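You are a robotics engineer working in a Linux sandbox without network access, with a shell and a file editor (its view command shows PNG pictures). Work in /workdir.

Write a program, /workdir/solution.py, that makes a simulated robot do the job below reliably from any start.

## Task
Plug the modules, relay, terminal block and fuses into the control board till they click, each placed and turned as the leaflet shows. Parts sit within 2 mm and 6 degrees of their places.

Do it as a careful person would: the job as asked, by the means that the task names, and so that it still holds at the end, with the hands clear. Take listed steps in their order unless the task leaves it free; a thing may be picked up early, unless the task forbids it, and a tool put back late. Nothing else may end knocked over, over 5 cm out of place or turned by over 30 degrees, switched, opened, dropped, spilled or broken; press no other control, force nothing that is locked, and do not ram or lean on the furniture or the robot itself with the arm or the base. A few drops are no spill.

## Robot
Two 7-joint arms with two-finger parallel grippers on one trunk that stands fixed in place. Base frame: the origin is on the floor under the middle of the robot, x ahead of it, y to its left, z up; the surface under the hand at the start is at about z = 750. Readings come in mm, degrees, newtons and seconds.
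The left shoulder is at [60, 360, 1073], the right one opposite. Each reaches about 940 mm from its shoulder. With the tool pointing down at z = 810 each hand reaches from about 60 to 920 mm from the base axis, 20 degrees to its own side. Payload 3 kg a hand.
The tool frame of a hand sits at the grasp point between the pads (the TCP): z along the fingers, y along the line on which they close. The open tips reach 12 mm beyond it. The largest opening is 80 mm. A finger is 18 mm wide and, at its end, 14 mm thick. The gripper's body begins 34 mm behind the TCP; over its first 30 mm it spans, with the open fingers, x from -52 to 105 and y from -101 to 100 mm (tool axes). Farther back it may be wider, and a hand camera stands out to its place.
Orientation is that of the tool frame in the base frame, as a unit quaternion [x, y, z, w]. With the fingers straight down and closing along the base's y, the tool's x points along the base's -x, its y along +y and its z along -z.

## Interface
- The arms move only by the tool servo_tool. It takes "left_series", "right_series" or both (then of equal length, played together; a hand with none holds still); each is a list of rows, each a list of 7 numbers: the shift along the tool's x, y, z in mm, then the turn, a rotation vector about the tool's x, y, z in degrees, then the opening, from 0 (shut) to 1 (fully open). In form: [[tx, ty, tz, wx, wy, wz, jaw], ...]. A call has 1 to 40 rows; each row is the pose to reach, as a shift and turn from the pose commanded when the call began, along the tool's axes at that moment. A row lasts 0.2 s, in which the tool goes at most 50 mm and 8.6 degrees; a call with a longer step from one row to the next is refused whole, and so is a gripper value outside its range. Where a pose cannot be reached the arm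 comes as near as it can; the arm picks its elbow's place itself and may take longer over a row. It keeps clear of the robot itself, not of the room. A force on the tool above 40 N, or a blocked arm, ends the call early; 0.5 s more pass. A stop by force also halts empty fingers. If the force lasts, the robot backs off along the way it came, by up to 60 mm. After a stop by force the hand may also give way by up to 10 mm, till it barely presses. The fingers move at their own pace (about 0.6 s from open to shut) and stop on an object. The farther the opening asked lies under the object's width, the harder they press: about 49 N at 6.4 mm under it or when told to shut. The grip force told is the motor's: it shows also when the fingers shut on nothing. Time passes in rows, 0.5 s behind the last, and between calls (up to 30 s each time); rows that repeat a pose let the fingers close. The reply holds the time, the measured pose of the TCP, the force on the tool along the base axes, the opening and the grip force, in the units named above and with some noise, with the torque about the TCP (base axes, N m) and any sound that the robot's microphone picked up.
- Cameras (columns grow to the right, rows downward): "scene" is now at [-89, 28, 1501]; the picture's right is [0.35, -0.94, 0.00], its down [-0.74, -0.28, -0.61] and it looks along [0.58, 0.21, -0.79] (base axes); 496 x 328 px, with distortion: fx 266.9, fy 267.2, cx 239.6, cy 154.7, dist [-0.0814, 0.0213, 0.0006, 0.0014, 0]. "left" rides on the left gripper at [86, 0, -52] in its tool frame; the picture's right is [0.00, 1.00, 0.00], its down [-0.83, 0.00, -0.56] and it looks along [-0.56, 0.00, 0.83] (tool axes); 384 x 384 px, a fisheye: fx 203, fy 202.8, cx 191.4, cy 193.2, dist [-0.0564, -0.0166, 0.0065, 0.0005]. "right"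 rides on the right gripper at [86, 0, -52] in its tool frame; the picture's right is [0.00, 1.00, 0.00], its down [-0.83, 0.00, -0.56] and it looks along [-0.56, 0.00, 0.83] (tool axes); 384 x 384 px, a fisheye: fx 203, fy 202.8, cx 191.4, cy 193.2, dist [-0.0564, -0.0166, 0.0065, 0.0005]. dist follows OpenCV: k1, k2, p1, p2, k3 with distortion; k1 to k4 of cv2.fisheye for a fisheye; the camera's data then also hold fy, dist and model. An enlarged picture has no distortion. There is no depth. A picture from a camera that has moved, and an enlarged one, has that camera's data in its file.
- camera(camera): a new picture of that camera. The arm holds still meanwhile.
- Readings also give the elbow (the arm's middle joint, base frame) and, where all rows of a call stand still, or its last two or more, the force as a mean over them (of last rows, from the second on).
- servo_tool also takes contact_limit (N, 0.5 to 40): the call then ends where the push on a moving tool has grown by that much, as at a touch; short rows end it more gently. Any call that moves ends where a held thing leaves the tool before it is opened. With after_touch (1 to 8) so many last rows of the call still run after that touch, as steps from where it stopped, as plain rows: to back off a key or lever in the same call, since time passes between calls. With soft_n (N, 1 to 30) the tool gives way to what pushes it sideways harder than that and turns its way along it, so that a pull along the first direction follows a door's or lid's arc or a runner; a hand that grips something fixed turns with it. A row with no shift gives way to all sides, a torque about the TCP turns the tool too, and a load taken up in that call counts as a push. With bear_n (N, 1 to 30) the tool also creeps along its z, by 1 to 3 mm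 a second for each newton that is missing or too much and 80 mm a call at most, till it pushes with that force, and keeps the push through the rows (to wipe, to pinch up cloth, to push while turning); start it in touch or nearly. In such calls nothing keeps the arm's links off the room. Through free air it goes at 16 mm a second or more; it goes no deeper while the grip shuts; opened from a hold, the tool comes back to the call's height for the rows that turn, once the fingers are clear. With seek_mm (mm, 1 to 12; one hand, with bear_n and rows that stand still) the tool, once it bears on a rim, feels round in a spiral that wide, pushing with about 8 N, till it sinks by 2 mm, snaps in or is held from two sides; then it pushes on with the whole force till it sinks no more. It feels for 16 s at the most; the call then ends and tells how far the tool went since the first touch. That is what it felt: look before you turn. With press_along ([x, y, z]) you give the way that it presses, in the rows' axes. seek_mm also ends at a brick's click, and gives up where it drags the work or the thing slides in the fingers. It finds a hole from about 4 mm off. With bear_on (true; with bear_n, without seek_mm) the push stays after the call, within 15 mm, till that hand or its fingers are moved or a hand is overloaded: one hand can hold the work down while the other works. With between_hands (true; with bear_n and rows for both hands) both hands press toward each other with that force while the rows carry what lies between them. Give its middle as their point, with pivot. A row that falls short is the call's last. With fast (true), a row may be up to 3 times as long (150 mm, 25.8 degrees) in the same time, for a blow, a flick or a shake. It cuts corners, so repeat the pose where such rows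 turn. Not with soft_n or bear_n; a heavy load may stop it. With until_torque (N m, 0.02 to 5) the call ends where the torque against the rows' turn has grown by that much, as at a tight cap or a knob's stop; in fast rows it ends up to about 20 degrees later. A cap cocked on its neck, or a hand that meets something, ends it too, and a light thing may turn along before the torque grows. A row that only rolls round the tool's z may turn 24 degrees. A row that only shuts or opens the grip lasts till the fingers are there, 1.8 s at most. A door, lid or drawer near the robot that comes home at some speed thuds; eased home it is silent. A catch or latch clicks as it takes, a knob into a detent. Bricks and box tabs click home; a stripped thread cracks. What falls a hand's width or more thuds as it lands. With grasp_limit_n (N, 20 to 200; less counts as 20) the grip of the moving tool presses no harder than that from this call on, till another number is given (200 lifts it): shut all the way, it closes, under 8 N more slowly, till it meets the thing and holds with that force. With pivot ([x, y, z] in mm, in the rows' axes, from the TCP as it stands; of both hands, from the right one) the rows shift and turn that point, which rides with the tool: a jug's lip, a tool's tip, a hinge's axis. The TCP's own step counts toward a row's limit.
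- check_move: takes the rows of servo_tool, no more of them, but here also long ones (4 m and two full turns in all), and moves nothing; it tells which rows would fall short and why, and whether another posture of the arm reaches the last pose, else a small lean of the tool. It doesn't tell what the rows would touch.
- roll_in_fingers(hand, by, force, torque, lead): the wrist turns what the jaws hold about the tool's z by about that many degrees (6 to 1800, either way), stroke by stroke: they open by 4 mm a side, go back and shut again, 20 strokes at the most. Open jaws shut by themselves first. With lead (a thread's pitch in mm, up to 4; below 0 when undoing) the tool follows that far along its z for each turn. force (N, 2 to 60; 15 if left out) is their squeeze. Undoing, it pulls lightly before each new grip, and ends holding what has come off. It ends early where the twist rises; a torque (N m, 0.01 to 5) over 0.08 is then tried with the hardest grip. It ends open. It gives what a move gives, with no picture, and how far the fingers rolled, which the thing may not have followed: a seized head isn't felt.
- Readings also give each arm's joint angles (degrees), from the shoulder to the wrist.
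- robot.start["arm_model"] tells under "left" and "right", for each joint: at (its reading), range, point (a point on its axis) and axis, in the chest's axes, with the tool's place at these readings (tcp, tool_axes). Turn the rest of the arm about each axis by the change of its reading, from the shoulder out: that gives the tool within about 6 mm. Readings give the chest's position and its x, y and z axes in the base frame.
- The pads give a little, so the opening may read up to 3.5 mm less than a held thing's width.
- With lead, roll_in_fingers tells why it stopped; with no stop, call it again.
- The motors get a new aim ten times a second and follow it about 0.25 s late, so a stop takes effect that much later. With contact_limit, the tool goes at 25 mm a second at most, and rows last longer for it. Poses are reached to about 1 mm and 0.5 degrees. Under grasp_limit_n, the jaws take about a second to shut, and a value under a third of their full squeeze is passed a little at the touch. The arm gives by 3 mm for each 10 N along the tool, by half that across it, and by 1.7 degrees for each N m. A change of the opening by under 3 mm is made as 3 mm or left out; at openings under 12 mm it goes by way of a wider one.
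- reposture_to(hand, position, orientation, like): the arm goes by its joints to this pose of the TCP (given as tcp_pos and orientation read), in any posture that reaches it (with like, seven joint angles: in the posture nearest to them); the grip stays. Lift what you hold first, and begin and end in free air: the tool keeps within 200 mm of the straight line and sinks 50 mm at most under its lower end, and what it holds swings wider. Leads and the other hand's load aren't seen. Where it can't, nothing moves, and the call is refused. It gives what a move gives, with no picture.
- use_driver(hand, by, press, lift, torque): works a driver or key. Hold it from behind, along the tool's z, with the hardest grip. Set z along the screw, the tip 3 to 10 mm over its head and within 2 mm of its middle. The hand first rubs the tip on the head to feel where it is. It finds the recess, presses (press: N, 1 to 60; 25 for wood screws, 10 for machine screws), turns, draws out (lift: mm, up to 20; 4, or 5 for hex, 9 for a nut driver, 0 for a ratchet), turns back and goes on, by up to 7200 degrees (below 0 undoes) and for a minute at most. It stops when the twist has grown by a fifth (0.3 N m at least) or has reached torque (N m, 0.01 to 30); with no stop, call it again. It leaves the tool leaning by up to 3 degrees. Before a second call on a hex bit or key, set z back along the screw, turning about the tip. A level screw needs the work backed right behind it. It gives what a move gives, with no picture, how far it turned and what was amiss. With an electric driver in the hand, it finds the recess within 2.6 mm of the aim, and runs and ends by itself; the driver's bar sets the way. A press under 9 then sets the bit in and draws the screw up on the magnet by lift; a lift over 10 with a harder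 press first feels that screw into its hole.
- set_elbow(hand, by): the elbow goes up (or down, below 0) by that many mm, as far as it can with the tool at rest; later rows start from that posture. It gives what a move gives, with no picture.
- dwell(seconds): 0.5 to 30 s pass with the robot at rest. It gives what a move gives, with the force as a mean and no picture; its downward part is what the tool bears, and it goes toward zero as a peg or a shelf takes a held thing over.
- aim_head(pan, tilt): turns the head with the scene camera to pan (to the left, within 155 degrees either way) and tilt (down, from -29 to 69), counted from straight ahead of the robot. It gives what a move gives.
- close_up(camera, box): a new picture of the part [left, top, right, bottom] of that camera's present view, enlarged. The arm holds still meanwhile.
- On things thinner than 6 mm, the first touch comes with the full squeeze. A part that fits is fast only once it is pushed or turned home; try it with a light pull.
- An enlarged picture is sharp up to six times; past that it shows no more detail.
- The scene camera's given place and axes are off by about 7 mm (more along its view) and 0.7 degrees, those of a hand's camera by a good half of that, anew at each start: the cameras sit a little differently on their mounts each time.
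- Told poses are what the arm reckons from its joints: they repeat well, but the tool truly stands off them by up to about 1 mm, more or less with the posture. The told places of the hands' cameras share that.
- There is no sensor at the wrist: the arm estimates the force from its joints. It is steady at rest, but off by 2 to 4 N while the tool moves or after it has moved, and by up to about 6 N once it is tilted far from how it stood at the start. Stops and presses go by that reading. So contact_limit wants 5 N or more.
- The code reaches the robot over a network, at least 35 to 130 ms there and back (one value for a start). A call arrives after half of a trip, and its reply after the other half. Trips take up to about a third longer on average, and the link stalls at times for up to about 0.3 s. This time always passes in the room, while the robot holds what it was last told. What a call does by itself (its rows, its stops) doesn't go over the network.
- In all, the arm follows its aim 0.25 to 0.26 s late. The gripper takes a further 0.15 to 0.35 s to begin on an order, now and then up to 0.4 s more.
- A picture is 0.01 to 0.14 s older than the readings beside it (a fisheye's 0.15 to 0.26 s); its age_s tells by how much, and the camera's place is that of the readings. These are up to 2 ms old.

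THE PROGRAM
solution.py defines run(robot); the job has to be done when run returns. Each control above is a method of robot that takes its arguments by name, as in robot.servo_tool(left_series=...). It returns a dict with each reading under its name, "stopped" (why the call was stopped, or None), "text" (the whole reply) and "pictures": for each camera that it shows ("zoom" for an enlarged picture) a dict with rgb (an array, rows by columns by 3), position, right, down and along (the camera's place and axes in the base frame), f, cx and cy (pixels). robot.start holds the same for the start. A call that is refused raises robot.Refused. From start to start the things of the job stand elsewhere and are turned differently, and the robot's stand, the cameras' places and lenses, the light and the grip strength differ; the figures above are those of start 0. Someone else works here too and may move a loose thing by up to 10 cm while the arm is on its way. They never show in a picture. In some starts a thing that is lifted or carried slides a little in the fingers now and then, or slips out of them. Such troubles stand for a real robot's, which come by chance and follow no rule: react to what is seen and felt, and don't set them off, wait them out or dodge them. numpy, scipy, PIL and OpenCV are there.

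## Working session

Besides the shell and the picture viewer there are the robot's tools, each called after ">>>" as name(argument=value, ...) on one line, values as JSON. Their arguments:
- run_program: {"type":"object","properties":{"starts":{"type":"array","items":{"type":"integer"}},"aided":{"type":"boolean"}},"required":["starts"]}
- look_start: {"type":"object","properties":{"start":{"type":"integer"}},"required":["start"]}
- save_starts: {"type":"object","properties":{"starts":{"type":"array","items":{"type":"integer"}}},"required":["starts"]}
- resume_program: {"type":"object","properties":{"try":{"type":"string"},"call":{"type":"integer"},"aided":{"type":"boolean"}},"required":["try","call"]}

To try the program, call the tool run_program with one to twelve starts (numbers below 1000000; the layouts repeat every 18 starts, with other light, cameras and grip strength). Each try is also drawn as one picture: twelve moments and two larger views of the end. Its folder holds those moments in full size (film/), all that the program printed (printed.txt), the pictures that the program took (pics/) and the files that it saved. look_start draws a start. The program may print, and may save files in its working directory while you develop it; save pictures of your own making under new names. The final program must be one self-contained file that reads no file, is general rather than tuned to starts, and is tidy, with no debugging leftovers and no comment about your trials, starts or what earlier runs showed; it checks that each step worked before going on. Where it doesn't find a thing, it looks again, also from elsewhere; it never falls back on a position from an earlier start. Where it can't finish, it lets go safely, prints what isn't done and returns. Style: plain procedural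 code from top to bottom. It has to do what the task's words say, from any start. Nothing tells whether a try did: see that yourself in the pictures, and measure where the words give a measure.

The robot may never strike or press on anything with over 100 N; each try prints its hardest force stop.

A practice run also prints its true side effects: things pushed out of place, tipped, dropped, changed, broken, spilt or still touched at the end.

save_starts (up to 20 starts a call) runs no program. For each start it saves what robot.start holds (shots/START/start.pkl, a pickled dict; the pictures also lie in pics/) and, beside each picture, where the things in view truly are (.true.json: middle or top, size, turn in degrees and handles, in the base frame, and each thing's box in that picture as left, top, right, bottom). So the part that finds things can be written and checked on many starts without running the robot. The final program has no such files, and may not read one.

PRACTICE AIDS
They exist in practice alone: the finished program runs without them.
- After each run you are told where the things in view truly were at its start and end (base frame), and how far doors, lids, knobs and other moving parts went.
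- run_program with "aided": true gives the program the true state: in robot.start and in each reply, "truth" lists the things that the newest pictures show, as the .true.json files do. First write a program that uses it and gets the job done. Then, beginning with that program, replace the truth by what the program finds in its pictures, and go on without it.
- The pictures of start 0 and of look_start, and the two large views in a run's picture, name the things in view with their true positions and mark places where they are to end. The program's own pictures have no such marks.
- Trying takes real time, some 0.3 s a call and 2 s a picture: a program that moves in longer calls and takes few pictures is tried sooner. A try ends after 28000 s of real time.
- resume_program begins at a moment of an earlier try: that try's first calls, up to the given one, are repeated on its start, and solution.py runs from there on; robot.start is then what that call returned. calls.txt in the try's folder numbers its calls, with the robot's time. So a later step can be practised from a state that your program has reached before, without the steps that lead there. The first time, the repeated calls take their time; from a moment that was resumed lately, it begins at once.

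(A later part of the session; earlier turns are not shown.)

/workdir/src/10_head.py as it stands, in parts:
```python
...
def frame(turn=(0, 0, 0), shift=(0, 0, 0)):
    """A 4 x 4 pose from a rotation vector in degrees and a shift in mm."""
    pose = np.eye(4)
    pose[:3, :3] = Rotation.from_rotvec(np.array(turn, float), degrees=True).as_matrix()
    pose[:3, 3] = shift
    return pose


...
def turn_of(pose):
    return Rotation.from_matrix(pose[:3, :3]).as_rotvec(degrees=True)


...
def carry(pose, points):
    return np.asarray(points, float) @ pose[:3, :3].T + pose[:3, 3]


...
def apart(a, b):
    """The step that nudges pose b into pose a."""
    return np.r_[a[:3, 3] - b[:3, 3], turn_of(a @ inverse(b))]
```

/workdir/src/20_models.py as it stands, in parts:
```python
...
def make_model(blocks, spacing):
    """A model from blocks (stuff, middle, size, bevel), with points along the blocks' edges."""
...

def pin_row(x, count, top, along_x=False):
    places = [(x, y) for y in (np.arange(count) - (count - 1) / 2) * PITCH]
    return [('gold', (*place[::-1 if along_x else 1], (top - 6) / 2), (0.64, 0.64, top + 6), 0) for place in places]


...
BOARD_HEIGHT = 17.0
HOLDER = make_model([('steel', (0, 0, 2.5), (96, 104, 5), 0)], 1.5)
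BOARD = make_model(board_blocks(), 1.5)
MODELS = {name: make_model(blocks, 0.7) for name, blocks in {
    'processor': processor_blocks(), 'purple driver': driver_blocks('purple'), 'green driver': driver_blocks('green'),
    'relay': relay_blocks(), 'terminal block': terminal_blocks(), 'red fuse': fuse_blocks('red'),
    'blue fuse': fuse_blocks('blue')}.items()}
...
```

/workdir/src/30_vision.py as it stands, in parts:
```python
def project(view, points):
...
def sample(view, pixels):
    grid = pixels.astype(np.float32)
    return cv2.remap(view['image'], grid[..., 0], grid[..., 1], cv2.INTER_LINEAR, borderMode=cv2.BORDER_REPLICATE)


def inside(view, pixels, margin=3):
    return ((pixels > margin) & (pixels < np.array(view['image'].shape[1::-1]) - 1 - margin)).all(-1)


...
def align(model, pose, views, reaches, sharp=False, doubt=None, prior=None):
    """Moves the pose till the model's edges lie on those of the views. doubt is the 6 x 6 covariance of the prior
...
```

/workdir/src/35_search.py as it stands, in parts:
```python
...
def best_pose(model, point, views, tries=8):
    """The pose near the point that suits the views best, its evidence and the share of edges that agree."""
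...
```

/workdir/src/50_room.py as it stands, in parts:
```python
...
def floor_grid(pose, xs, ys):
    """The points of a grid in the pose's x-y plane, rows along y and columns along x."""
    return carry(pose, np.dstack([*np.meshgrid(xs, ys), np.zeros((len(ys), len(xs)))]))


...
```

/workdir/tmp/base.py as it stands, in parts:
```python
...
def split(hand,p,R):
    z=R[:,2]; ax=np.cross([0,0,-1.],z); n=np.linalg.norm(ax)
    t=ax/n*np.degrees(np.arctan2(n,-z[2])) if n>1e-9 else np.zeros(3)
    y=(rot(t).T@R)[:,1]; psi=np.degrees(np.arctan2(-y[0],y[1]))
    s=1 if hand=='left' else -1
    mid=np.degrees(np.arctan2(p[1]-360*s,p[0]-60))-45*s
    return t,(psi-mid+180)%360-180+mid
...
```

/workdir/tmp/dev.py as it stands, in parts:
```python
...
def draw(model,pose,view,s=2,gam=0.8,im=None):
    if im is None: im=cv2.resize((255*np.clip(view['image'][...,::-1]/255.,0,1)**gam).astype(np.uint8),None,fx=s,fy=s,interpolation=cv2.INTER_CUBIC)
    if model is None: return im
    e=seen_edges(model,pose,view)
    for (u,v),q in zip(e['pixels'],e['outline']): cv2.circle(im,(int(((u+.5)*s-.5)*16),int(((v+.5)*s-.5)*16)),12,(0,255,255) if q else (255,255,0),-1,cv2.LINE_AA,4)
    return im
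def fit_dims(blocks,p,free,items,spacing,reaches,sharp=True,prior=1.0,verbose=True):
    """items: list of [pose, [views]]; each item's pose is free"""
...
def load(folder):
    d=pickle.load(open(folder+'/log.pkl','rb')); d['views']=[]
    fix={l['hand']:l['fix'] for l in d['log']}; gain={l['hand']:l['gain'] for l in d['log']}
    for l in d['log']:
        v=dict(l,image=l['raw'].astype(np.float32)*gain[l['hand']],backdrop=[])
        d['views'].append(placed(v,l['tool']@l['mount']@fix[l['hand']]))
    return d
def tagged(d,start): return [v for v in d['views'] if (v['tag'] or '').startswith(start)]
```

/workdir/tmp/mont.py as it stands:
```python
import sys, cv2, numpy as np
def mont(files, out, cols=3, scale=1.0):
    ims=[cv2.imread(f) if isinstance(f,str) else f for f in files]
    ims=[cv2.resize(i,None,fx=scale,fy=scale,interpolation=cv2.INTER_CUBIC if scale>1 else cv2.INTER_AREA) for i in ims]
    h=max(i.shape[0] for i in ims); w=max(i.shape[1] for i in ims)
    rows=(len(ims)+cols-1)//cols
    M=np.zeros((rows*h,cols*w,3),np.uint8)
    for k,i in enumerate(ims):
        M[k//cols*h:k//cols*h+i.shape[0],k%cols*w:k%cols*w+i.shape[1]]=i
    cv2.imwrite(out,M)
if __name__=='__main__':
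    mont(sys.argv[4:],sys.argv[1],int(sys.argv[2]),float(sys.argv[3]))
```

>>> run_program(starts=[9,10,11,12,13,14,15,16,17], aided=true)

```text
start 9: the program ran to its end; ended at 24 s after 44 calls; force stops 0; side effects: none; picture: runs/015_start9/film.png
truly, at the start (base frame, mm): purple driver module middle [451.0, 204.0, 759.0], turned 30.0 degrees; purple driver module middle [446.0, 400.0, 759.0], turned -1.0 degrees; purple driver module middle [625.0, 269.0, 759.0], turned -139.0 degrees; green driver module middle [453.0, 280.0, 759.0], turned -10.0 degrees; processor module middle [470.0, 458.0, 760.0], turned -86.0 degrees; red blade fuse middle [391.0, 190.0, 754.0], turned 85.0 degrees; blue blade fuse middle [461.0, 510.0, 754.0], turned -94.0 degrees; orange relay middle [629.0, 105.0, 760.0], turned -96.0 degrees; terminal block middle [577.0, 203.0, 758.0], turned 65.0 degrees; glue bottle cap middle [520.0, -120.0, 901.0], turned -90.0 degrees; glue bottle middle [520.0, -120.0, 821.0], turned -90.0 degrees; parts holder middle [537.0, 140.0, 759.0], turned -90.0 degrees
truly, at the end (base frame, mm): purple driver module middle [451.0, 204.0, 759.0], turned 30.0 degrees; purple driver module middle [446.0, 400.0, 759.0], turned -1.0 degrees; purple driver module middle [625.0, 269.0, 759.0], turned -139.0 degrees; green driver module middle [453.0, 280.0, 759.0], turned -10.0 degrees; processor module middle [470.0, 458.0, 760.0], turned -86.0 degrees; red blade fuse middle [391.0, 190.0, 754.0], turned 85.0 degrees; blue blade fuse middle [461.0, 510.0, 754.0], turned -94.0 degrees; orange relay middle [629.0, 105.0, 760.0], turned -96.0 degrees; terminal block middle [577.0, 203.0, 758.0], turned 65.0 degrees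; glue bottle cap middle [520.0, -120.0, 901.0], turned -90.0 degrees; glue bottle middle [520.0, -120.0, 821.0], turned -90.0 degrees
yyyyyyyyyy 24

start 10: the program ran to its end; ended at 23 s after 44 calls; force stops 0; side effects: none; picture: runs/015_start10/film.png
truly, at the start (base frame, mm): purple driver module middle [563.0, 497.0, 759.0], turned -137.0 degrees; purple driver module middle [569.0, 382.0, 759.0], turned -56.0 degrees; purple driver module middle [502.0, 240.0, 759.0], turned -87.0 degrees; green driver module middle [740.0, 209.0, 759.0], turned 126.0 degrees; processor module middle [497.0, 165.0, 760.0], turned 111.0 degrees; red blade fuse middle [743.0, 306.0, 754.0], turned 30.0 degrees; blue blade fuse middle [548.0, 140.0, 754.0], turned 39.0 degrees; orange relay middle [553.0, 260.0, 760.0], turned -17.0 degrees; terminal block middle [605.0, 193.0, 763.0], turned 77.0 degrees; glue bottle cap middle [620.0, -70.0, 901.0], turned -90.0 degrees; glue bottle middle [620.0, -70.0, 821.0], turned -90.0 degrees; parts holder middle [637.0, 190.0, 759.0], turned -90.0 degrees
truly, at the end (base frame, mm): purple driver module middle [563.0, 497.0, 759.0], turned -137.0 degrees; purple driver module middle [569.0, 382.0, 759.0], turned -56.0 degrees; purple driver module middle [502.0, 240.0, 759.0], turned -87.0 degrees; green driver module middle [740.0, 209.0, 759.0], turned 126.0 degrees; processor module middle [497.0, 165.0, 760.0], turned 111.0 degrees; red blade fuse middle [743.0, 306.0, 754.0], turned 30.0 degrees; blue blade fuse middle [548.0, 140.0, 754.0], turned 39.0 degrees; orange relay middle [553.0, 260.0, 760.0], turned -17.0 degrees; terminal block middle [605.0, 193.0, 763.0], turned 77.0 degrees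; glue bottle cap middle [620.0, -70.0, 901.0], turned -90.0 degrees; glue bottle middle [620.0, -70.0, 821.0], turned -90.0 degrees
yyyyyyyyyy 23

start 11: the program ran to its end; ended at 25 s after 44 calls; force stops 0; side effects: none; picture: runs/015_start11/film.png
truly, at the start (base frame, mm): purple driver module middle [604.0, 498.0, 759.0], turned 137.0 degrees; purple driver module middle [433.0, 339.0, 759.0], turned 171.0 degrees; purple driver module middle [522.0, 371.0, 759.0], turned -117.0 degrees; green driver module middle [433.0, 96.0, 759.0], turned -133.0 degrees; processor module middle [480.0, 301.0, 760.0], turned 80.0 degrees; red blade fuse middle [475.0, 34.0, 754.0], turned -166.0 degrees; blue blade fuse middle [642.0, 182.0, 763.0], turned 74.0 degrees; orange relay middle [463.0, 164.0, 760.0], turned 17.0 degrees; terminal block middle [454.0, 242.0, 758.0], turned -115.0 degrees; glue bottle cap middle [570.0, -170.0, 901.0], turned -90.0 degrees; glue bottle middle [570.0, -170.0, 821.0], turned -90.0 degrees; parts holder middle [587.0, 90.0, 759.0], turned -90.0 degrees; control board leaflet middle [807.0, 264.0, 885.0], turned -97.0 degrees
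truly, at the end (base frame, mm): purple driver module middle [604.0, 498.0, 759.0], turned 137.0 degrees; purple driver module middle [433.0, 339.0, 759.0], turned 171.0 degrees; purple driver module middle [522.0, 371.0, 759.0], turned -117.0 degrees; green driver module middle [433.0, 96.0, 759.0], turned -133.0 degrees; processor module middle [480.0, 301.0, 760.0], turned 80.0 degrees; red blade fuse middle [475.0, 34.0, 754.0], turned -166.0 degrees; blue blade fuse middle [642.0, 182.0, 763.0], turned 74.0 degrees; orange relay middle [463.0, 164.0, 760.0], turned 17.0 degrees; terminal block middle [454.0, 242.0, 758.0], turned -115.0 degrees; glue bottle cap middle [570.0, -170.0, 901.0], turned -90.0 degrees; glue bottle middle [570.0, -170.0, 821.0], turned -90.0 degrees
yyyyyyyyyy 24

start 12: the program ran to its end; ended at 22 s after 44 calls; force stops 0; side effects: none; picture: runs/015_start12/film.png
truly, at the start (base frame, mm): purple driver module middle [487.0, 494.0, 759.0], turned 27.0 degrees; purple driver module middle [401.0, 87.0, 759.0], turned 121.0 degrees; purple driver module middle [432.0, 513.0, 759.0], turned 32.0 degrees; green driver module middle [337.0, 135.0, 759.0], turned -56.0 degrees; processor module middle [386.0, 214.0, 760.0], turned 38.0 degrees; red blade fuse middle [452.0, 67.0, 754.0], turned -148.0 degrees; blue blade fuse middle [406.0, 371.0, 754.0], turned 84.0 degrees; orange relay middle [569.0, 165.0, 760.0], turned -175.0 degrees; terminal block middle [404.0, 266.0, 758.0], turned -138.0 degrees; glue bottle cap middle [470.0, -120.0, 901.0], turned -90.0 degrees; parts holder middle [487.0, 140.0, 759.0], turned -90.0 degrees; glue bottle middle [470.0, -120.0, 821.0], turned -90.0 degrees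; control board leaflet middle [730.0, 328.0, 885.0], turned -79.0 degrees
truly, at the end (base frame, mm): purple driver module middle [487.0, 494.0, 759.0], turned 27.0 degrees; purple driver module middle [401.0, 87.0, 759.0], turned 121.0 degrees; purple driver module middle [432.0, 513.0, 759.0], turned 32.0 degrees; green driver module middle [337.0, 135.0, 759.0], turned -56.0 degrees; processor module middle [386.0, 214.0, 760.0], turned 38.0 degrees; red blade fuse middle [452.0, 67.0, 754.0], turned -148.0 degrees; blue blade fuse middle [406.0, 371.0, 754.0], turned 84.0 degrees; orange relay middle [569.0, 165.0, 760.0], turned -175.0 degrees; terminal block middle [404.0, 266.0, 758.0], turned -138.0 degrees; glue bottle cap middle [470.0, -120.0, 901.0], turned -90.0 degrees; glue bottle middle [470.0, -120.0, 821.0], turned -90.0 degrees
yyyyyyyyyy 22

start 13: the program ran to its end; ended at 20 s after 44 calls; force stops 0; side effects: none; picture: runs/015_start13/film.png
truly, at the start (base frame, mm): purple driver module middle [354.0, 400.0, 759.0], turned 0.0 degrees; purple driver module middle [417.0, 453.0, 759.0], turned 65.0 degrees; purple driver module middle [340.0, 208.0, 759.0], turned -145.0 degrees; green driver module middle [388.0, 198.0, 759.0], turned 176.0 degrees; processor module middle [382.0, 291.0, 760.0], turned 163.0 degrees; red blade fuse middle [368.0, 344.0, 754.0], turned 106.0 degrees; blue blade fuse middle [327.0, 531.0, 754.0], turned -33.0 degrees; orange relay middle [380.0, 157.0, 760.0], turned 89.0 degrees; terminal block middle [492.0, 267.0, 758.0], turned 94.0 degrees; glue bottle cap middle [470.0, -70.0, 901.0], turned -90.0 degrees; glue bottle middle [470.0, -70.0, 821.0], turned -90.0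 degrees; parts holder middle [487.0, 190.0, 759.0], turned -90.0 degrees; control board leaflet middle [723.0, 384.0, 885.0], turned -78.0 degrees
truly, at the end (base frame, mm): purple driver module middle [354.0, 400.0, 759.0], turned 0.0 degrees; purple driver module middle [417.0, 453.0, 759.0], turned 65.0 degrees; purple driver module middle [340.0, 208.0, 759.0], turned -145.0 degrees; green driver module middle [388.0, 198.0, 759.0], turned 176.0 degrees; processor module middle [382.0, 291.0, 760.0], turned 163.0 degrees; red blade fuse middle [368.0, 344.0, 754.0], turned 106.0 degrees; blue blade fuse middle [327.0, 531.0, 754.0], turned -33.0 degrees; orange relay middle [380.0, 157.0, 760.0], turned 89.0 degrees; terminal block middle [492.0, 267.0, 758.0], turned 94.0 degrees; glue bottle cap middle [470.0, -70.0, 901.0], turned -90.0 degrees; glue bottle middle [470.0, -70.0, 821.0], turned -90.0 degrees
yyyyyyyyyy 20

start 14: the program ran to its end; ended at 24 s after 44 calls; force stops 0; side effects: none; picture: runs/015_start14/film.png
truly, at the start (base frame, mm): purple driver module middle [678.0, 517.0, 759.0], turned -109.0 degrees; purple driver module middle [561.0, 249.0, 759.0], turned 21.0 degrees; purple driver module middle [531.0, 515.0, 759.0], turned -122.0 degrees; green driver module middle [570.0, 378.0, 759.0], turned -157.0 degrees; processor module middle [522.0, 110.0, 760.0], turned 132.0 degrees; red blade fuse middle [485.0, 67.0, 754.0], turned -91.0 degrees; orange relay middle [728.0, 138.0, 760.0], turned 122.0 degrees; terminal block middle [509.0, 282.0, 758.0], turned -137.0 degrees; glue bottle cap middle [620.0, -120.0, 901.0], turned -90.0 degrees; glue bottle middle [620.0, -120.0, 821.0],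 turned -90.0 degrees; parts holder middle [637.0, 140.0, 759.0], turned -90.0 degrees
truly, at the end (base frame, mm): purple driver module middle [678.0, 517.0, 759.0], turned -109.0 degrees; purple driver module middle [561.0, 249.0, 759.0], turned 21.0 degrees; purple driver module middle [531.0, 515.0, 759.0], turned -122.0 degrees; green driver module middle [570.0, 378.0, 759.0], turned -157.0 degrees; processor module middle [522.0, 110.0, 760.0], turned 132.0 degrees; red blade fuse middle [485.0, 67.0, 754.0], turned -91.0 degrees; blue blade fuse middle [733.0, 206.0, 754.0], turned -53.0 degrees; orange relay middle [728.0, 138.0, 760.0], turned 122.0 degrees; terminal block middle [509.0, 282.0, 758.0], turned -137.0 degrees; glue bottle cap middle [620.0, -120.0, 901.0], turned -90.0 degrees; glue bottle middle [620.0, -120.0, 821.0], turned -90.0 degrees
yyyyyyyyyy 24

start 15: the program ran to its end; ended at 22 s after 44 calls; force stops 0; side effects: none; picture: runs/015_start15/film.png
truly, at the start (base frame, mm): purple driver module middle [372.0, 372.0, 759.0], turned -7.0 degrees; purple driver module middle [332.0, 275.0, 759.0], turned 137.0 degrees; purple driver module middle [447.0, 548.0, 759.0], turned -108.0 degrees; green driver module middle [364.0, 466.0, 759.0], turned -51.0 degrees; processor module middle [321.0, 204.0, 760.0], turned 78.0 degrees; red blade fuse middle [494.0, 159.0, 753.0], turned 88.0 degrees; blue blade fuse middle [463.0, 157.0, 753.0], turned -151.0 degrees; orange relay middle [286.0, 323.0, 760.0], turned -101.0 degrees; terminal block middle [309.0, 372.0, 758.0], turned 0.0 degrees; glue bottle cap middle [420.0, -20.0, 901.0], turned -90.0 degrees; glue bottle middle [420.0, -20.0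, 821.0], turned -90.0 degrees; parts holder middle [437.0, 240.0, 759.0], turned -90.0 degrees; control board leaflet middle [656.0, 424.0, 885.0], turned -99.0 degrees; desk lamp middle [801.0, -50.0, 978.0], turned -60.0 degrees
truly, at the end (base frame, mm): purple driver module middle [372.0, 372.0, 759.0], turned -7.0 degrees; purple driver module middle [332.0, 275.0, 759.0], turned 137.0 degrees; purple driver module middle [447.0, 548.0, 759.0], turned -108.0 degrees; green driver module middle [364.0, 466.0, 759.0], turned -51.0 degrees; processor module middle [321.0, 204.0, 760.0], turned 78.0 degrees; red blade fuse middle [494.0, 159.0, 753.0], turned 88.0 degrees; blue blade fuse middle [463.0, 157.0, 753.0], turned -151.0 degrees; orange relay middle [286.0, 323.0, 760.0], turned -101.0 degrees; terminal block middle [309.0, 372.0, 758.0], turned 0.0 degrees; glue bottle cap middle [420.0, -20.0, 901.0], turned -90.0 degrees; glue bottle middle [420.0, -20.0, 821.0], turned -90.0 degrees
yyyyyyyyyy 22

start 16: the program ran to its end; ended at 22 s after 44 calls; force stops 0; side effects: none; picture: runs/015_start16/film.png
truly, at the start (base frame, mm): purple driver module middle [439.0, 216.0, 759.0], turned 48.0 degrees; purple driver module middle [344.0, 297.0, 759.0], turned -29.0 degrees; purple driver module middle [580.0, 170.0, 759.0], turned 71.0 degrees; green driver module middle [354.0, 161.0, 759.0], turned -171.0 degrees; processor module middle [402.0, 327.0, 760.0], turned -53.0 degrees; red blade fuse middle [407.0, 390.0, 754.0], turned -70.0 degrees; blue blade fuse middle [342.0, 86.0, 754.0], turned 73.0 degrees; orange relay middle [364.0, 255.0, 760.0], turned 123.0 degrees; terminal block middle [596.0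, 303.0, 758.0], turned 15.0 degrees; glue bottle cap middle [470.0, -120.0, 901.0], turned -90.0 degrees; glue bottle middle [470.0, -120.0, 821.0], turned -90.0 degrees; parts holder middle [487.0, 140.0, 759.0], turned -90.0 degrees; control board leaflet middle [750.0, 357.0, 885.0], turned -90.0 degrees
truly, at the end (base frame, mm): purple driver module middle [439.0, 216.0, 759.0], turned 48.0 degrees; purple driver module middle [344.0, 297.0, 759.0], turned -29.0 degrees; purple driver module middle [580.0, 170.0, 759.0], turned 71.0 degrees; green driver module middle [354.0, 161.0, 759.0], turned -171.0 degrees; processor module middle [402.0, 327.0, 760.0], turned -53.0 degrees; red blade fuse middle [407.0, 390.0, 754.0], turned -70.0 degrees; blue blade fuse middle [342.0, 86.0, 754.0], turned 73.0 degrees; orange relay middle [364.0, 255.0, 760.0], turned 123.0 degrees; terminal block middle [596.0, 303.0, 758.0], turned 15.0 degrees; glue bottle cap middle [470.0, -120.0, 901.0], turned -90.0 degrees; glue bottle middle [470.0, -120.0, 821.0], turned -90.0 degrees
yyyyyyyyyy 22

start 17: the program ran to its end; ended at 23 s after 44 calls; force stops 0; side effects: none; picture: runs/015_start17/film.png
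truly, at the start (base frame, mm): purple driver module middle [471.0, 551.0, 759.0], turned -9.0 degrees; purple driver module middle [427.0, 571.0, 759.0], turned -30.0 degrees; purple driver module middle [433.0, 264.0, 759.0], turned -128.0 degrees; green driver module middle [471.0, 430.0, 759.0], turned -28.0 degrees; processor module middle [375.0, 279.0, 760.0], turned 100.0 degrees; red blade fuse middle [410.0, 200.0, 754.0], turned -3.0 degrees; blue blade fuse middle [628.0, 249.0, 754.0], turned 120.0 degrees; orange relay middle [417.0, 330.0, 760.0], turned -57.0 degrees; terminal block middle [426.0, 483.0, 758.0], turned -82.0 degrees; glue bottle cap middle [520.0, -70.0, 901.0], turned -90.0 degrees; glue bottle middle [520.0, -70.0, 821.0], turned -90.0 degrees; parts holder middle [537.0, 190.0, 759.0], turned -90.0 degrees; control board leaflet middle [788.0, 351.0, 885.0], turned -86.0 degrees
truly, at the end (base frame, mm): purple driver module middle [471.0, 551.0, 759.0], turned -9.0 degrees; purple driver module middle [427.0, 571.0, 759.0], turned -30.0 degrees; purple driver module middle [433.0, 264.0, 759.0], turned -128.0 degrees; green driver module middle [471.0, 430.0, 759.0], turned -28.0 degrees; processor module middle [375.0, 279.0, 760.0], turned 100.0 degrees; red blade fuse middle [410.0, 200.0, 754.0], turned -3.0 degrees; blue blade fuse middle [628.0, 249.0, 754.0], turned 120.0 degrees; orange relay middle [417.0, 330.0, 760.0], turned -57.0 degrees; terminal block middle [426.0, 483.0, 758.0], turned -82.0 degrees; glue bottle cap middle [520.0, -70.0, 901.0], turned -90.0 degrees; glue bottle middle [520.0, -70.0, 821.0], turned -90.0 degrees
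yyyyyyyyyy 22
```

```bash
cd /workdir && python3 - <<'P'
s=open('tmp/dev.py').read()
s+='''
def data(s): return load('/workdir/runs/%s_start%d'%('014' if s<9 else '015',s))
NAMES={'processor':'processor module','purple driver':'purple driver module','green driver':'green driver module','relay':'orange relay','terminal block':'terminal block','red fuse':'red blade fuse','blue fuse':'blue blade fuse'}
SHORT={v:k for k,v in NAMES.items()}
'''
open('tmp/dev.py','w').write(s)
exec(s)
ims=[]
for s in range(18):
    d=data(s); v=tagged(d,'leaflet')[0]
    P=d['site']['borders'][0]@frame((63,0,0))
    im=sample(v,project(v,floor_grid(P,np.arange(-215,255,1.25),np.arange(300,-5,-1.25))))
    ims.append(np.clip(im[...,::-1],0,255).astype(np.uint8))
mont(ims,'tmp/a.png',5)
P
```

```text
(no output)
```

View /workdir/tmp/a.png

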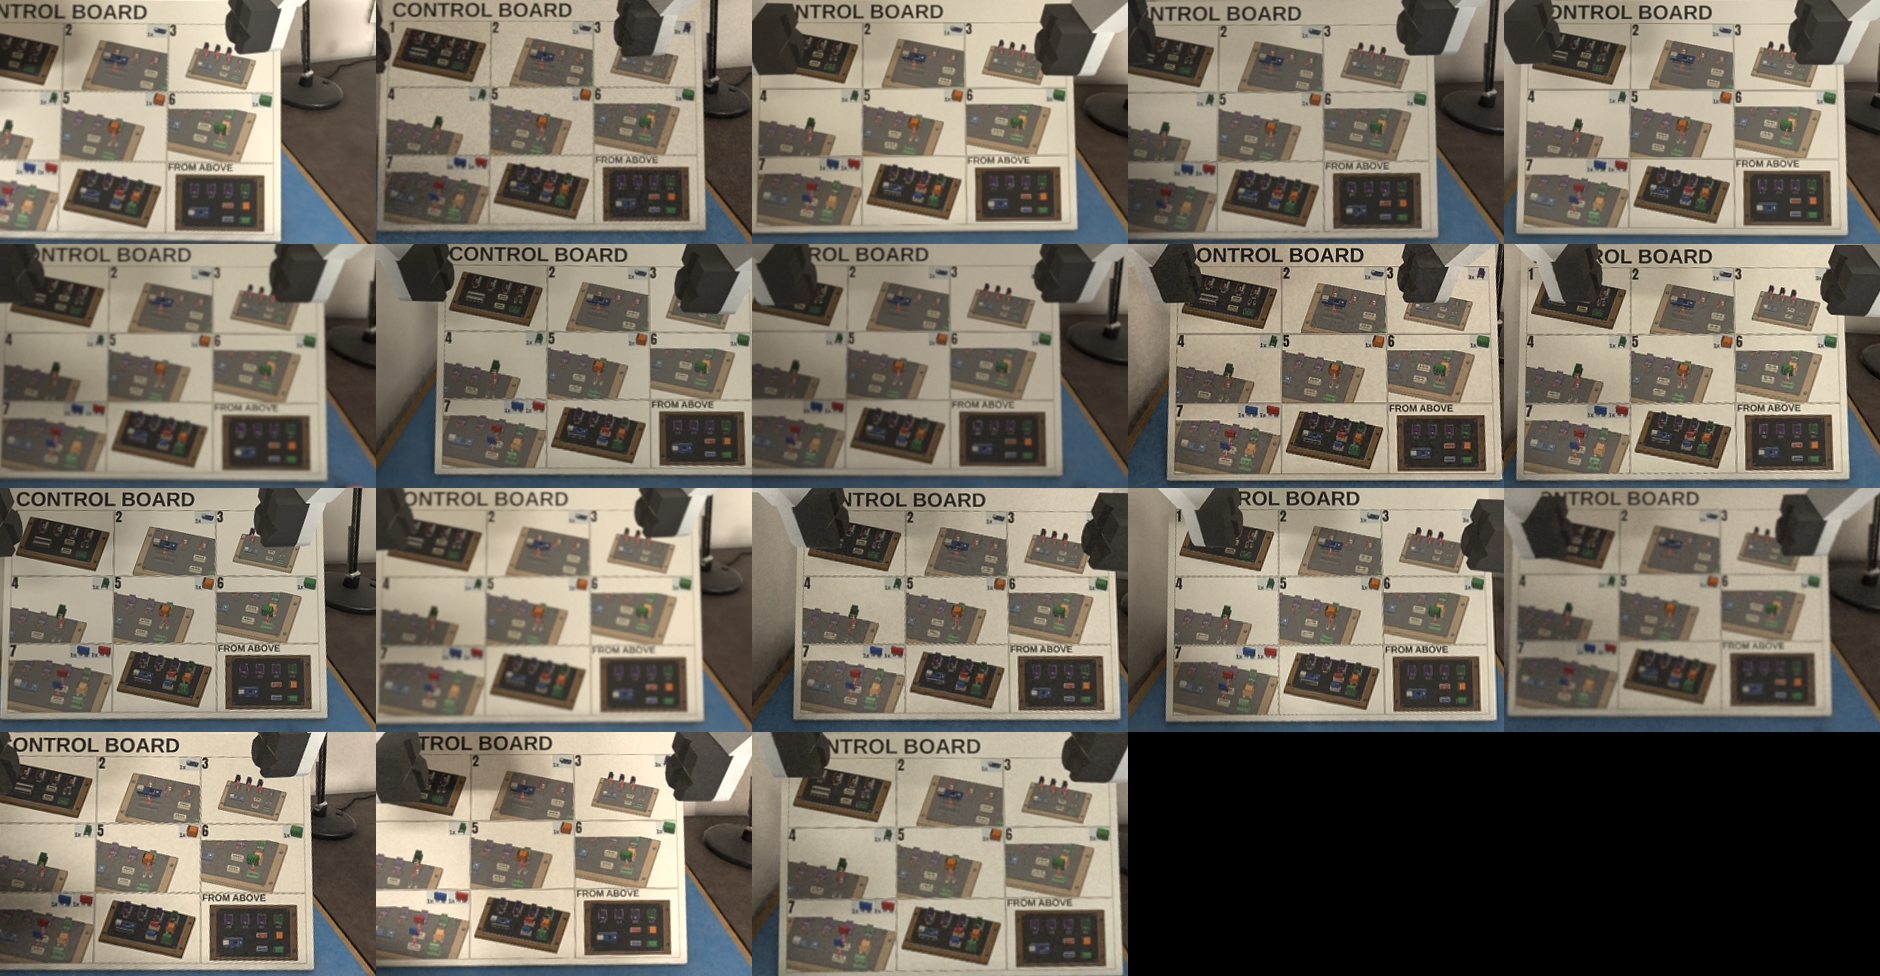

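```bash
cd /workdir && python3 - <<'P'
exec(open('tmp/dev.py').read())
ims=[]
for s in (4,9,12):
    d=data(s); t=[t for t in d['truth'] if t['name']=='parts holder'][0]
    vs=tagged(d,'part0 parts')+tagged(d,'part1 parts')
    v=vs[-1]
    P=frame((0,0,t['yaw']),(t['centre'][0],t['centre'][1],765))
    im=sample(v,project(v,floor_grid(P,np.arange(-60,60,.25),np.arange(60,-60,-.25))))
    im=np.clip(im[...,::-1],0,255).astype(np.uint8).copy()
    for k in range(0,480,40): cv2.line(im,(k,0),(k,8),(0,0,255)); cv2.line(im,(0,k),(8,k),(0,0,255))
    ims.append(im)
    if s==9: ims.append(draw(None,None,vs[0],1.25,1))
mont(ims,'tmp/a.png',4)
P
```

```text
(no output)
```

View /workdir/tmp/a.png

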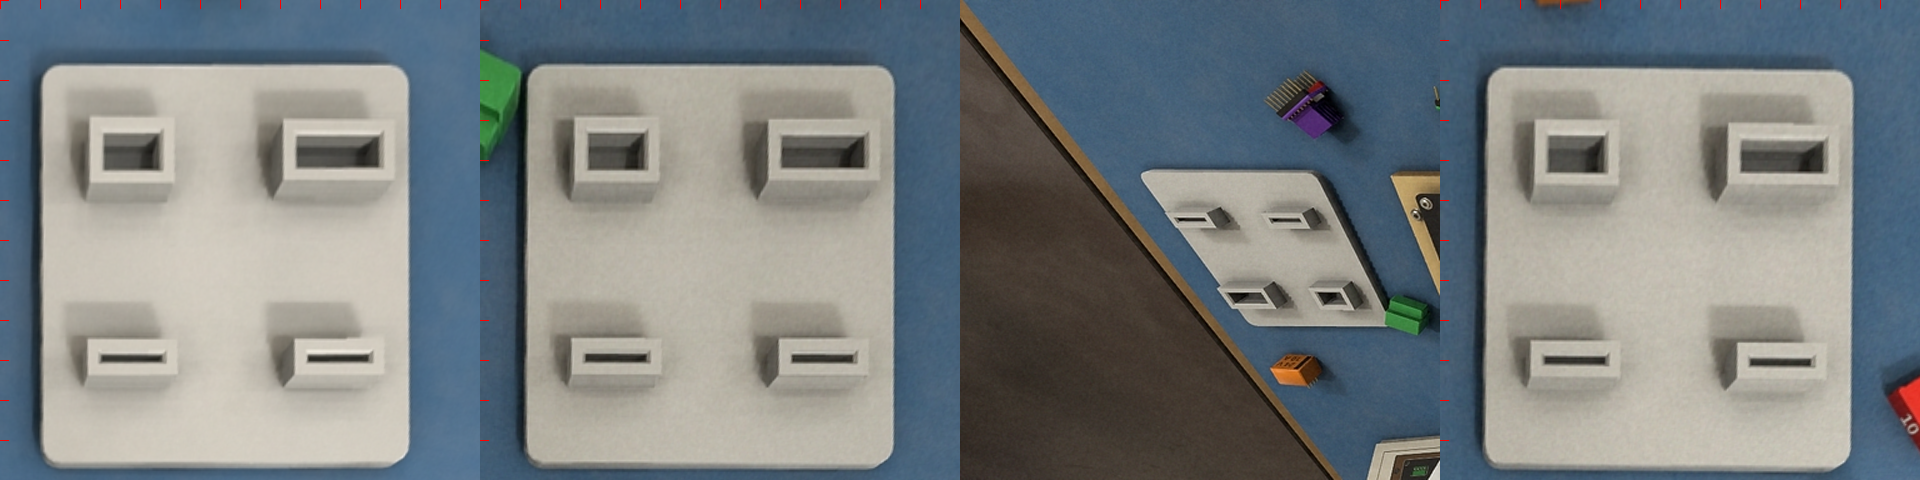

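```bash
cd /workdir && cat > tmp/s1.py <<'E'
exec(open('/workdir/tmp/dev.py').read())
def hb(p):
    return [('steel',(0,0,p['t']/2),(p['w'],p['l'],p['t']),0)]+[('steel',(x,y,(p['h']+p['t'])/2),(a,b,p['h']-p['t']),0) for x,y,a,b in((-p['x'],p['y1'],p['a1'],p['b1']),(p['x'],p['y1'],p['a2'],p['b2']),(-p['x'],-p['y0'],p['a3'],p['b3']),(p['x'],-p['y0'],p['a3'],p['b3']))]
p=dict(t=4.5,w=96,l=104,h=13.5,x=26,y0=26,y1=26,a1=21,b1=15,a2=28,b2=15,a3=22.5,b3=9)
items=[];B={}
for s in range(18):
    d=data(s); V=tagged(d,'board')
    b=align(BOARD,d['site']['board'],V,(10,8,6,5,4,3,2,1.5),doubt=np.diag([10,10,5,.5,.5,5])**2)[0]; b,a,_=align(BOARD,b,V,(1.5,1,.7),True)
    singles=[apart(align(BOARD,b,[v],(1.5,1,.7),True)[0],b) for v in V]
    t=[t for t in d['truth'] if t['name']=='parts holder'][0]
    P=frame((0,0,t['yaw']),(t['centre'][0],t['centre'][1],752)); H=make_model(hb(p),1.5); W=tagged(d,'part0 parts')+tagged(d,'part1 parts')
    Q=align(H,P,W,(4,3,2,1.5),doubt=np.diag([5,5,3,.5,.5,3])**2)[0]; Q,a2,_=align(H,Q,W,(1.5,1,.7),True)
    items.append([Q,W]); B[s]=b
    print(s,b[:3,3],turn_of(b),round(a,2),singles[0][:3],'holder',apart(Q,P),round(a2,2))
p=fit_dims(hb,p,list(p),items,1.5,(2,1.5,1,.7,.5))
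print(np.array([it[0][2,3] for it in items]))
pickle.dump((B,[it[0] for it in items]),open('/workdir/tmp/boards.pkl','wb'))
E
python3 tmp/s1.py
```

```text
0 [498.04 329.25 769.27] [  0.45  -0.17 -90.13] 0.75 [-0.04 -0.2  -0.31] holder [ 0.91 -0.94  0.02  0.34 -0.34 -0.07] 0.82
1 [696.36 282.28 769.72] [  0.45   0.09 -89.5 ] 0.68 [ 1.35 -0.73 -0.98] holder [ 2.83  0.83 -2.18  0.21  0.35  0.35] 0.87
2 [697.47 279.92 769.52] [  0.03   0.06 -90.22] 0.86 [ 0.44 -0.31 -0.32] holder [ 0.16 -0.42  0.02  0.15 -0.15 -0.55] 0.78
3 [597.53 429.71 768.92] [ -0.16  -0.15 -90.05] 0.87 [ 0.05 -0.17 -0.07] holder [ 0.51 -0.54  0.23 -0.07  0.24  0.07] 0.74
4 [546.08 331.29 768.49] [  0.18  -0.16 -89.91] 0.67 [ 1.11 -0.87 -0.64] holder [-0.64  0.91 -0.97  0.4   0.2   0.11] 0.83
5 [647.62 279.35 769.55] [  0.14  -0.23 -90.34] 0.59 [-0.14 -0.26 -0.01] holder [ 0.29 -0.81  0.04  0.08 -0.04 -0.31] 0.69
6 [546.17 330.9  767.85] [  0.42  -0.07 -89.72] 0.75 [ 1.13 -0.42 -0.72] holder [-0.43  1.39 -1.6   0.52  0.52  0.05] 0.7
7 [597.81 280.41 768.09] [  0.35  -0.07 -89.84] 0.82 [-0.22  0.17  0.04] holder [ 0.79 -0.17 -0.4   0.13 -0.15 -0.  ] 0.84
8 [498.98 330.31 768.96] [  0.34  -0.36 -89.9 ] 0.91 [-0.19  0.15  0.45] holder [ 1.96 -0.85  0.15  0.03 -0.23  0.2 ] 0.86
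9 [546.53 329.51 768.74] [  0.08  -0.07 -90.19] 0.82 [ 0.12 -0.51 -0.77] holder [-0.8  -0.68 -0.85  0.13  0.22 -0.08] 0.78
10 [646.35 380.39 768.69] [  0.2   -0.02 -90.26] 0.75 [-0.01 -0.18 -0.25] holder [-1.01 -0.5  -1.35  0.18  0.13 -0.27] 0.81
11 [598.47 280.94 769.14] [  0.27   0.35 -89.77] 0.78 [ 0.1  -0.48 -0.57] holder [ 2.09  0.19 -1.06  0.62 -0.46  0.32] 0.68
12 [496.05 329.02 767.83] [  0.25   0.28 -90.45] 0.68 [ 0.1  -0.24 -0.58] holder [-1.37 -0.08 -1.16  0.46  0.3  -0.34] 0.82
13 [497.97 379.99 769.12] [  0.18  -0.32 -90.15] 0.88 [ 0.2  -0.19  0.  ] holder [ 1.07  0.26  0.02  0.15 -0.14 -0.06] 0.83
14 [648.22 327.82 768.88] [ -0.29  -0.27 -90.33] 0.66 [-0.36 -0.21  0.47] holder [ 0.59 -2.44  0.25 -0.01 -0.12 -0.21] 0.78
15 [447.44 430.32 768.9 ] [  0.27   0.03 -89.88] 0.88 [ 0.25 -0.39 -0.62] holder [ 1.74 -0.17 -1.76  0.06 -0.27  0.23] 0.82
16 [497.95 330.01 767.57] [  0.08  -0.06 -89.97] 0.85 [-0.48  0.28  0.66] holder [ 0.73 -0.07 -0.89  0.11 -0.04 -0.05] 0.82
17 [549.12 377.58 768.96] [ -0.09  -0.62 -90.52] 0.77 [-0.23 -0.17  0.24] holder [ 1.1  -1.94  0.32  0.03 -0.2  -0.44] 0.77
2 agree 0.77; 1.5 agree 0.76; 1 agree 0.73; 0.7 agree 0.68; 0.5 agree 0.68; {'t': 4.74, 'w': 95.48, 'l': 103.67, 'h': 13.17, 'x': 25.98, 'y0': 25.79, 'y1': 25.58, 'a1': 21.24, 'b1': 13.47, 'a2': 28.11, 'b2': 12.43, 'a3': 22.59, 'b3': 6.82}
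[751.96 749.98 752.14 752.47 750.86 752.19 750.28 751.61 752.14 751.62 750.74 750.52 750.76 751.91 752.49 750.37 750.95 752.41]
```

```bash
cd /workdir && python3 - <<'P'
s=open('src/20_models.py').read()
s=s.replace("HOLDER = make_model([('steel', (0, 0, 2.5), (96, 104, 5), 0)], 1.5)\n","HOLDER = make_model(holder_blocks(), 1.5)\n")
s=s.replace('''def pin_row(''','''def holder_blocks():
    """The loose parts holder, from the middle of its underside."""
    cups = [((-26, 26), (21.2, 14), (14, 7)), ((26, 26), (28.1, 14), (21, 7)), ((-26, -26), (22.6, 7.5), (15.5, 1.5)),
            ((26, -26), (22.6, 7.5), (15.5, 1.5))]
    return ([('steel', (0, 0, 2.4), (96, 104, 4.8), 0)] + [('steel', (*at, 9), (*size, 8.5), 0) for at, size, _ in cups]
            + [('black', (*at, 13.25), (*hole, 0.1), 0) for at, _, hole in cups])


def pin_row(''')
open('src/20_models.py','w').write(s)
P
cat > tmp/s2.py <<'E'
exec(open('/workdir/tmp/dev.py').read())
from multiprocessing import Pool
B,HP=pickle.load(open('/workdir/tmp/boards.pkl','rb'))
def pairs(d):
    T=[t for t in d['truth'] if t['name'] in SHORT]; out=[]
    for t in T:
        c=np.array(t['centre']); V=[v for v in d['views'] if (v['tag'] or '').endswith(t['name']) and np.linalg.norm(project(v,c)-192)<90]
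        out.append((t,V))
    return out
def job(s):
    d=data(s); res=[]
    for t,V in pairs(d):
        for v in V: v['backdrop']=[(BOARD,B[s]),(HOLDER,HP[s])]
        M=MODELS[SHORT[t['name']]]
        pose,ev,a=best_pose(M,np.array(t['centre'],float)+[2,-2,0],V)
        res.append((t,pose,ev,a,len(V)))
    return res
if __name__=='__main__':
    with Pool(2) as p: R=p.map(job,range(18))
    pickle.dump(R,open('/workdir/tmp/parts.pkl','wb'))
    for name in NAMES:
        print(name)
        for s,res in enumerate(R):
            for t,pose,ev,a,n in res:
                if SHORT[t['name']]==name:
                    e=carry(pose,MODELS[name]['middle'])-t['centre']; tilt=np.degrees(np.arccos(pose[2,2])); yaw=np.degrees(np.arctan2(pose[1,0],pose[0,0]))
                    print('  %d:e%.0f t%d/%d y%d ev%d a%d'%(s,np.linalg.norm(e),tilt,t['tilt'],(yaw-t['yaw']+180)%360-180,ev,a*100),end=';')
        print()
E
time python3 tmp/s2.py
```

```text
multiprocessing.pool.RemoteTraceback: 
"""
Traceback (most recent call last):
  File "/workdir/tmp/s2.py", line 15, in job
    pose,ev,a=best_pose(M,np.array(t['centre'],float)+[2,-2,0],V)
              ~~~~~~~~~^^^^^^^^^^^^^^^^^^^^^^^^^^^^^^^^^^^^^^^^^^
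  File "/workdir/src/35_search.py", line 75, in best_pose
    for pose in rough_poses(model, point, views):
                ~~~~~~~~~~~^^^^^^^^^^^^^^^^^^^^^
  File "/workdir/src/35_search.py", line 67, in rough_poses
    shift = nearest_point(eyes, unit(np.array(spots) - eyes), point, 0.01) - point
            ~~~~~~~~~~~~~^^^^^^^^^^^^^^^^^^^^^^^^^^^^^^^^^^^^^^^^^^^^^^^^^
  File "/workdir/src/35_search.py", line 43, in nearest_point
    across = np.eye(3) - ways[:, :, None] * ways[:, None, :]
                         ~~~~^^^^^^^^^^^^
IndexError: too many indices for array: array is 1-dimensional, but 2 were indexed
"""

The above exception was the direct cause of the following exception:

Traceback (most recent call last):
  File "/workdir/tmp/s2.py", line 19, in <module>
    with Pool(2) as p: R=p.map(job,range(18))
                         ~~~~~^^^^^^^^^^^^^^^
IndexError: too many indices for array: array is 1-dimensional, but 2 were indexed

real	0m51.250s
user	1m22.759s
sys	0m2.306s
```

```bash
cd /workdir && sed -i 's/        out.append((t,V))/        if V: out.append((t,V))\n        else: print("no view",t["name"],c)/; s/ev%d a%d.%(s/ev%d a%d n%d'"'"'%(s/; s/ev,a\*100)/ev,a*100,n)/' tmp/s2.py && time python3 tmp/s2.py
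```

```text
no view purple driver module [519. 494. 759.]
no view purple driver module [527.  37. 759.]
no view green driver module [399.  67. 759.]
no view blue blade fuse [342.  86. 754.]
processor
  0:e1 t0/0 y0 ev753 a94 n1;  1:e2 t2/0 y0 ev784 a80 n1;  2:e1 t0/0 y0 ev963 a82 n1;  3:e1 t1/0 y0 ev-80 a68 n1;  4:e2 t1/0 y0 ev707 a58 n2;  5:e1 t3/0 y0 ev677 a80 n1;  6:e2 t0/0 y0 ev694 a65 n2;  7:e0 t1/0 y0 ev713 a77 n2;  8:e3 t8/0 y1 ev120 a63 n1;  9:e1 t1/0 y0 ev935 a78 n1;  10:e2 t2/0 y0 ev540 a73 n1;  11:e2 t4/0 y0 ev586 a58 n2;  12:e2 t8/0 y4 ev438 a43 n2;  13:e1 t0/0 y0 ev805 a83 n2;  14:e2 t1/0 y0 ev666 a68 n1;  15:e1 t2/0 y0 ev655 a85 n1;  16:e1 t1/0 y0 ev859 a77 n2;  17:e2 t1/0 y0 ev777 a74 n1;
purple driver
  0:e2 t98/100 y1 ev374 a85 n2;  0:e2 t99/100 y0 ev496 a85 n2;  0:e5 t99/100 y-20 ev411 a67 n1;  1:e2 t99/100 y0 ev553 a94 n1;  2:e2 t99/100 y0 ev557 a88 n1;  2:e1 t100/100 y0 ev483 a64 n2;  2:e0 t99/100 y1 ev486 a76 n2;  3:e2 t98/100 y0 ev307 a74 n1;  3:e1 t100/100 y0 ev470 a83 n1;  3:e0 t100/100 y-7 ev320 a65 n2;  4:e4 t95/100 y22 ev479 a70 n1;  4:e2 t99/100 y0 ev481 a89 n2;  5:e2 t98/100 y0 ev397 a69 n2;  5:e1 t97/100 y0 ev512 a89 n1;  5:e0 t98/100 y5 ev299 a46 n2;  6:e3 t99/100 y12 ev297 a52 n2;  6:e3 t98/100 y0 ev527 a82 n1;  6:e2 t98/100 y0 ev395 a70 n2;  7:e1 t99/100 y0 ev553 a85 n1;  7:e1 t99/100 y0 ev402 a79 n3;  7:e1 t98/100 y1 ev359 a84 n2;  8:e1 t100/100 y-2 ev500 a88 n2;  8:e1 t101/100 y0 ev477 a86 n1;  8:e2 t99/100 y-9 ev420 a82 n2;  9:e0 t99/100 y0 ev358 a87 n2;  9:e0 t99/100 y0 ev478 a92 n2;  9:e2 t99/100 y0 ev237 a73 n2;  10:e1 t99/100 y0 ev525 a86 n1;  10:e1 t99/100 y0 ev432 a69 n2;  10:e1 t99/100 y0 ev508 a83 n1;  11:e2 t98/100 y0 ev410 a74 n2;  11:e3 t99/100 y0 ev399 a72 n1;  11:e2 t99/100 y3 ev480 a71 n2;  12:e5 t98/100 y0 ev239 a76 n2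;  12:e2 t100/100 y3 ev503 a78 n1;  12:e4 t98/100 y-2 ev272 a77 n2;  13:e1 t99/100 y0 ev480 a82 n2;  13:e2 t99/100 y1 ev473 a94 n2;  13:e1 t99/100 y0 ev166 a59 n1;  14:e3 t99/100 y-1 ev403 a80 n2;  14:e2 t99/100 y1 ev364 a87 n2;  14:e2 t99/100 y-1 ev488 a80 n1;  15:e4 t91/100 y54 ev272 a41 n2;  15:e1 t99/100 y1 ev543 a91 n1;  15:e3 t99/100 y-1 ev344 a58 n2;  16:e1 t98/100 y0 ev432 a84 n2;  16:e1 t100/100 y0 ev487 a85 n2;  16:e0 t99/100 y2 ev385 a83 n2;  17:e2 t99/100 y2 ev564 a95 n1;  17:e3 t99/100 y-11 ev496 a70 n1;  17:e2 t99/100 y1 ev475 a86 n1;
green driver
  0:e2 t97/100 y1 ev448 a83 n2;  1:e4 t98/100 y4 ev338 a82 n2;  2:e1 t98/100 y0 ev317 a57 n2;  3:e1 t99/100 y1 ev268 a62 n2;  4:e1 t99/100 y0 ev273 a69 n1;  5:e2 t98/100 y2 ev486 a93 n1;  7:e1 t99/100 y0 ev250 a75 n2;  8:e2 t99/100 y0 ev546 a87 n1;  9:e1 t99/100 y0 ev470 a80 n2;  10:e3 t98/100 y2 ev328 a78 n2;  11:e5 t78/100 y91 ev-64 a33 n1;  12:e2 t99/100 y0 ev462 a88 n1;  13:e1 t99/100 y0 ev487 a88 n1;  14:e2 t99/100 y-1 ev488 a90 n2;  15:e2 t100/100 y-1 ev366 a64 n2;  16:e1 t99/100 y0 ev481 a88 n1;  17:e5 t96/100 y0 ev422 a84 n2;
relay
  0:e1 t89/90 y0 ev492 a91 n1;  1:e2 t88/90 y0 ev516 a85 n1;  2:e2 t89/90 y0 ev547 a72 n2;  3:e1 t89/90 y0 ev478 a79 n2;  4:e1 t90/90 y0 ev463 a97 n1;  5:e1 t89/90 y0 ev507 a73 n2;  6:e2 t90/90 y0 ev456 a82 n2;  7:e2 t92/90 y179 ev530 a68 n1;  8:e2 t92/90 y179 ev523 a56 n2;  9:e2 t89/90 y0 ev447 a94 n2;  10:e2 t90/90 y0 ev480 a71 n2;  11:e2 t89/90 y-179 ev547 a85 n1;  12:e4 t89/90 y-2 ev462 a64 n2;  13:e4 t89/90 y0 ev483 a84 n1;  14:e2 t90/90 y0 ev524 a90 n2;  15:e1 t90/90 y0 ev465 a96 n1;  16:e2 t90/90 y1 ev489 a80 n1;  17:e3 t95/90 y-2 ev467 a50 n2;
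terminal block
  0:e1 t95/95 y1 ev468 a58 n2;  1:e3 t86/90 y1 ev584 a56 n2;  2:e1 t88/90 y2 ev404 a71 n2;  3:e1 t92/90 y0 ev565 a54 n2;  4:e1 t92/90 y1 ev605 a80 n2;  5:e2 t90/90 y0 ev653 a64 n2;  6:e1 t87/90 y0 ev513 a59 n2;  7:e1 t88/90 y0 ev537 a66 n2;  8:e2 t88/90 y-1 ev363 a70 n2;  9:e1 t92/90 y0 ev690 a79 n2;  10:e4 t159/90 y173 ev462 a72 n2;  11:e1 t92/90 y0 ev516 a52 n2;  12:e2 t82/90 y-1 ev582 a58 n2;  13:e1 t89/90 y0 ev563 a76 n2;  14:e2 t99/90 y179 ev586 a52 n2;  15:e1 t93/90 y1 ev560 a75 n2;  16:e1 t92/90 y0 ev611 a77 n2;  17:e7 t91/90 y-1 ev718 a87 n1;
red fuse
  0:e1 t72/87 y1 ev471 a85 n1;  1:e3 t85/87 y-179 ev500 a92 n1;  2:e0 t89/87 y179 ev489 a100 n1;  3:e3 t85/87 y0 ev515 a96 n1;  4:e1 t86/87 y0 ev478 a94 n1;  5:e2 t86/87 y179 ev467 a100 n1;  6:e2 t86/87 y-179 ev295 a71 n2;  7:e1 t87/87 y-179 ev270 a88 n2;  8:e7 t98/87 y-171 ev456 a81 n1;  9:e4 t90/87 y0 ev545 a97 n1;  10:e2 t87/87 y-179 ev291 a69 n2;  11:e4 t85/87 y0 ev362 a76 n1;  12:e3 t87/87 y-179 ev269 a80 n2;  13:e1 t88/87 y0 ev455 a84 n2;  15:e3 t86/87 y0 ev287 a85 n2;  16:e1 t85/87 y-179 ev409 a90 n2;  17:e3 t74/87 y0 ev503 a94 n1;
blue fuse
  0:e3 t87/87 y129 ev7 a40 n2;  1:e7 t110/53 y-56 ev-43 a37 n2;  2:e1 t106/108 y0 ev134 a68 n2;  3:e1 t87/87 y0 ev289 a79 n2;  4:e1 t87/87 y0 ev425 a74 n2;  5:e1 t121/121 y179 ev263 a68 n2;  6:e1 t87/87 y0 ev475 a95 n1;  7:e1 t87/87 y-179 ev476 a91 n1;  8:e2 t86/87 y179 ev410 a83 n2;  9:e2 t87/87 y0 ev459 a89 n1;  10:e1 t88/87 y0 ev470 a97 n1;  11:e3 t86/87 y179 ev333 a88 n2;  12:e0 t87/87 y0 ev404 a70 n2;  13:e2 t87/87 y0 ev375 a92 n1;  14:e3 t87/87 y0 ev297 a79 n2;  15:e4 t80/78 y0 ev144 a73 n2;  17:e3 t81/87 y-178 ev348 a75 n2;
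real	1m6.754s
user	2m9.147s
sys	0m2.612s
```

```bash
cd /workdir && cat > tmp/s3.py <<'E'
exec(open('/workdir/tmp/s2.py').read().split("if __name__")[0])
R=pickle.load(open('/workdir/tmp/parts.pkl','rb'))
ims=[]
for a in sys.argv[1:]:
    s,nm=a.split(':'); s=int(s); d=data(s)
    for t,pose,ev,ag,n in R[s]:
        if t['name'].startswith(nm):
            c=np.array(t['centre'])
            for v in d['views']:
                if (v['tag'] or '').endswith(t['name']) and inside(v,project(v,c),20):
                    im=draw(MODELS[SHORT[t['name']]],pose,v,1.5); p=(project(v,c)*1.5).astype(int); p=np.clip(p,150,576-150)
                    im=im[p[1]-150:p[1]+150,p[0]-150:p[0]+150].copy(); cv2.putText(im,a,(3,15),0,.5,(255,255,255)); ims.append(im)
mont(ims,'/workdir/tmp/a.png',6)
E
python3 tmp/s3.py 3:proc 8:proc 11:green 0:blue 1:blue 10:term 14:term 8:orange 7:orange 2:blue 15:blue 8:red
```

```text
(no output)
```

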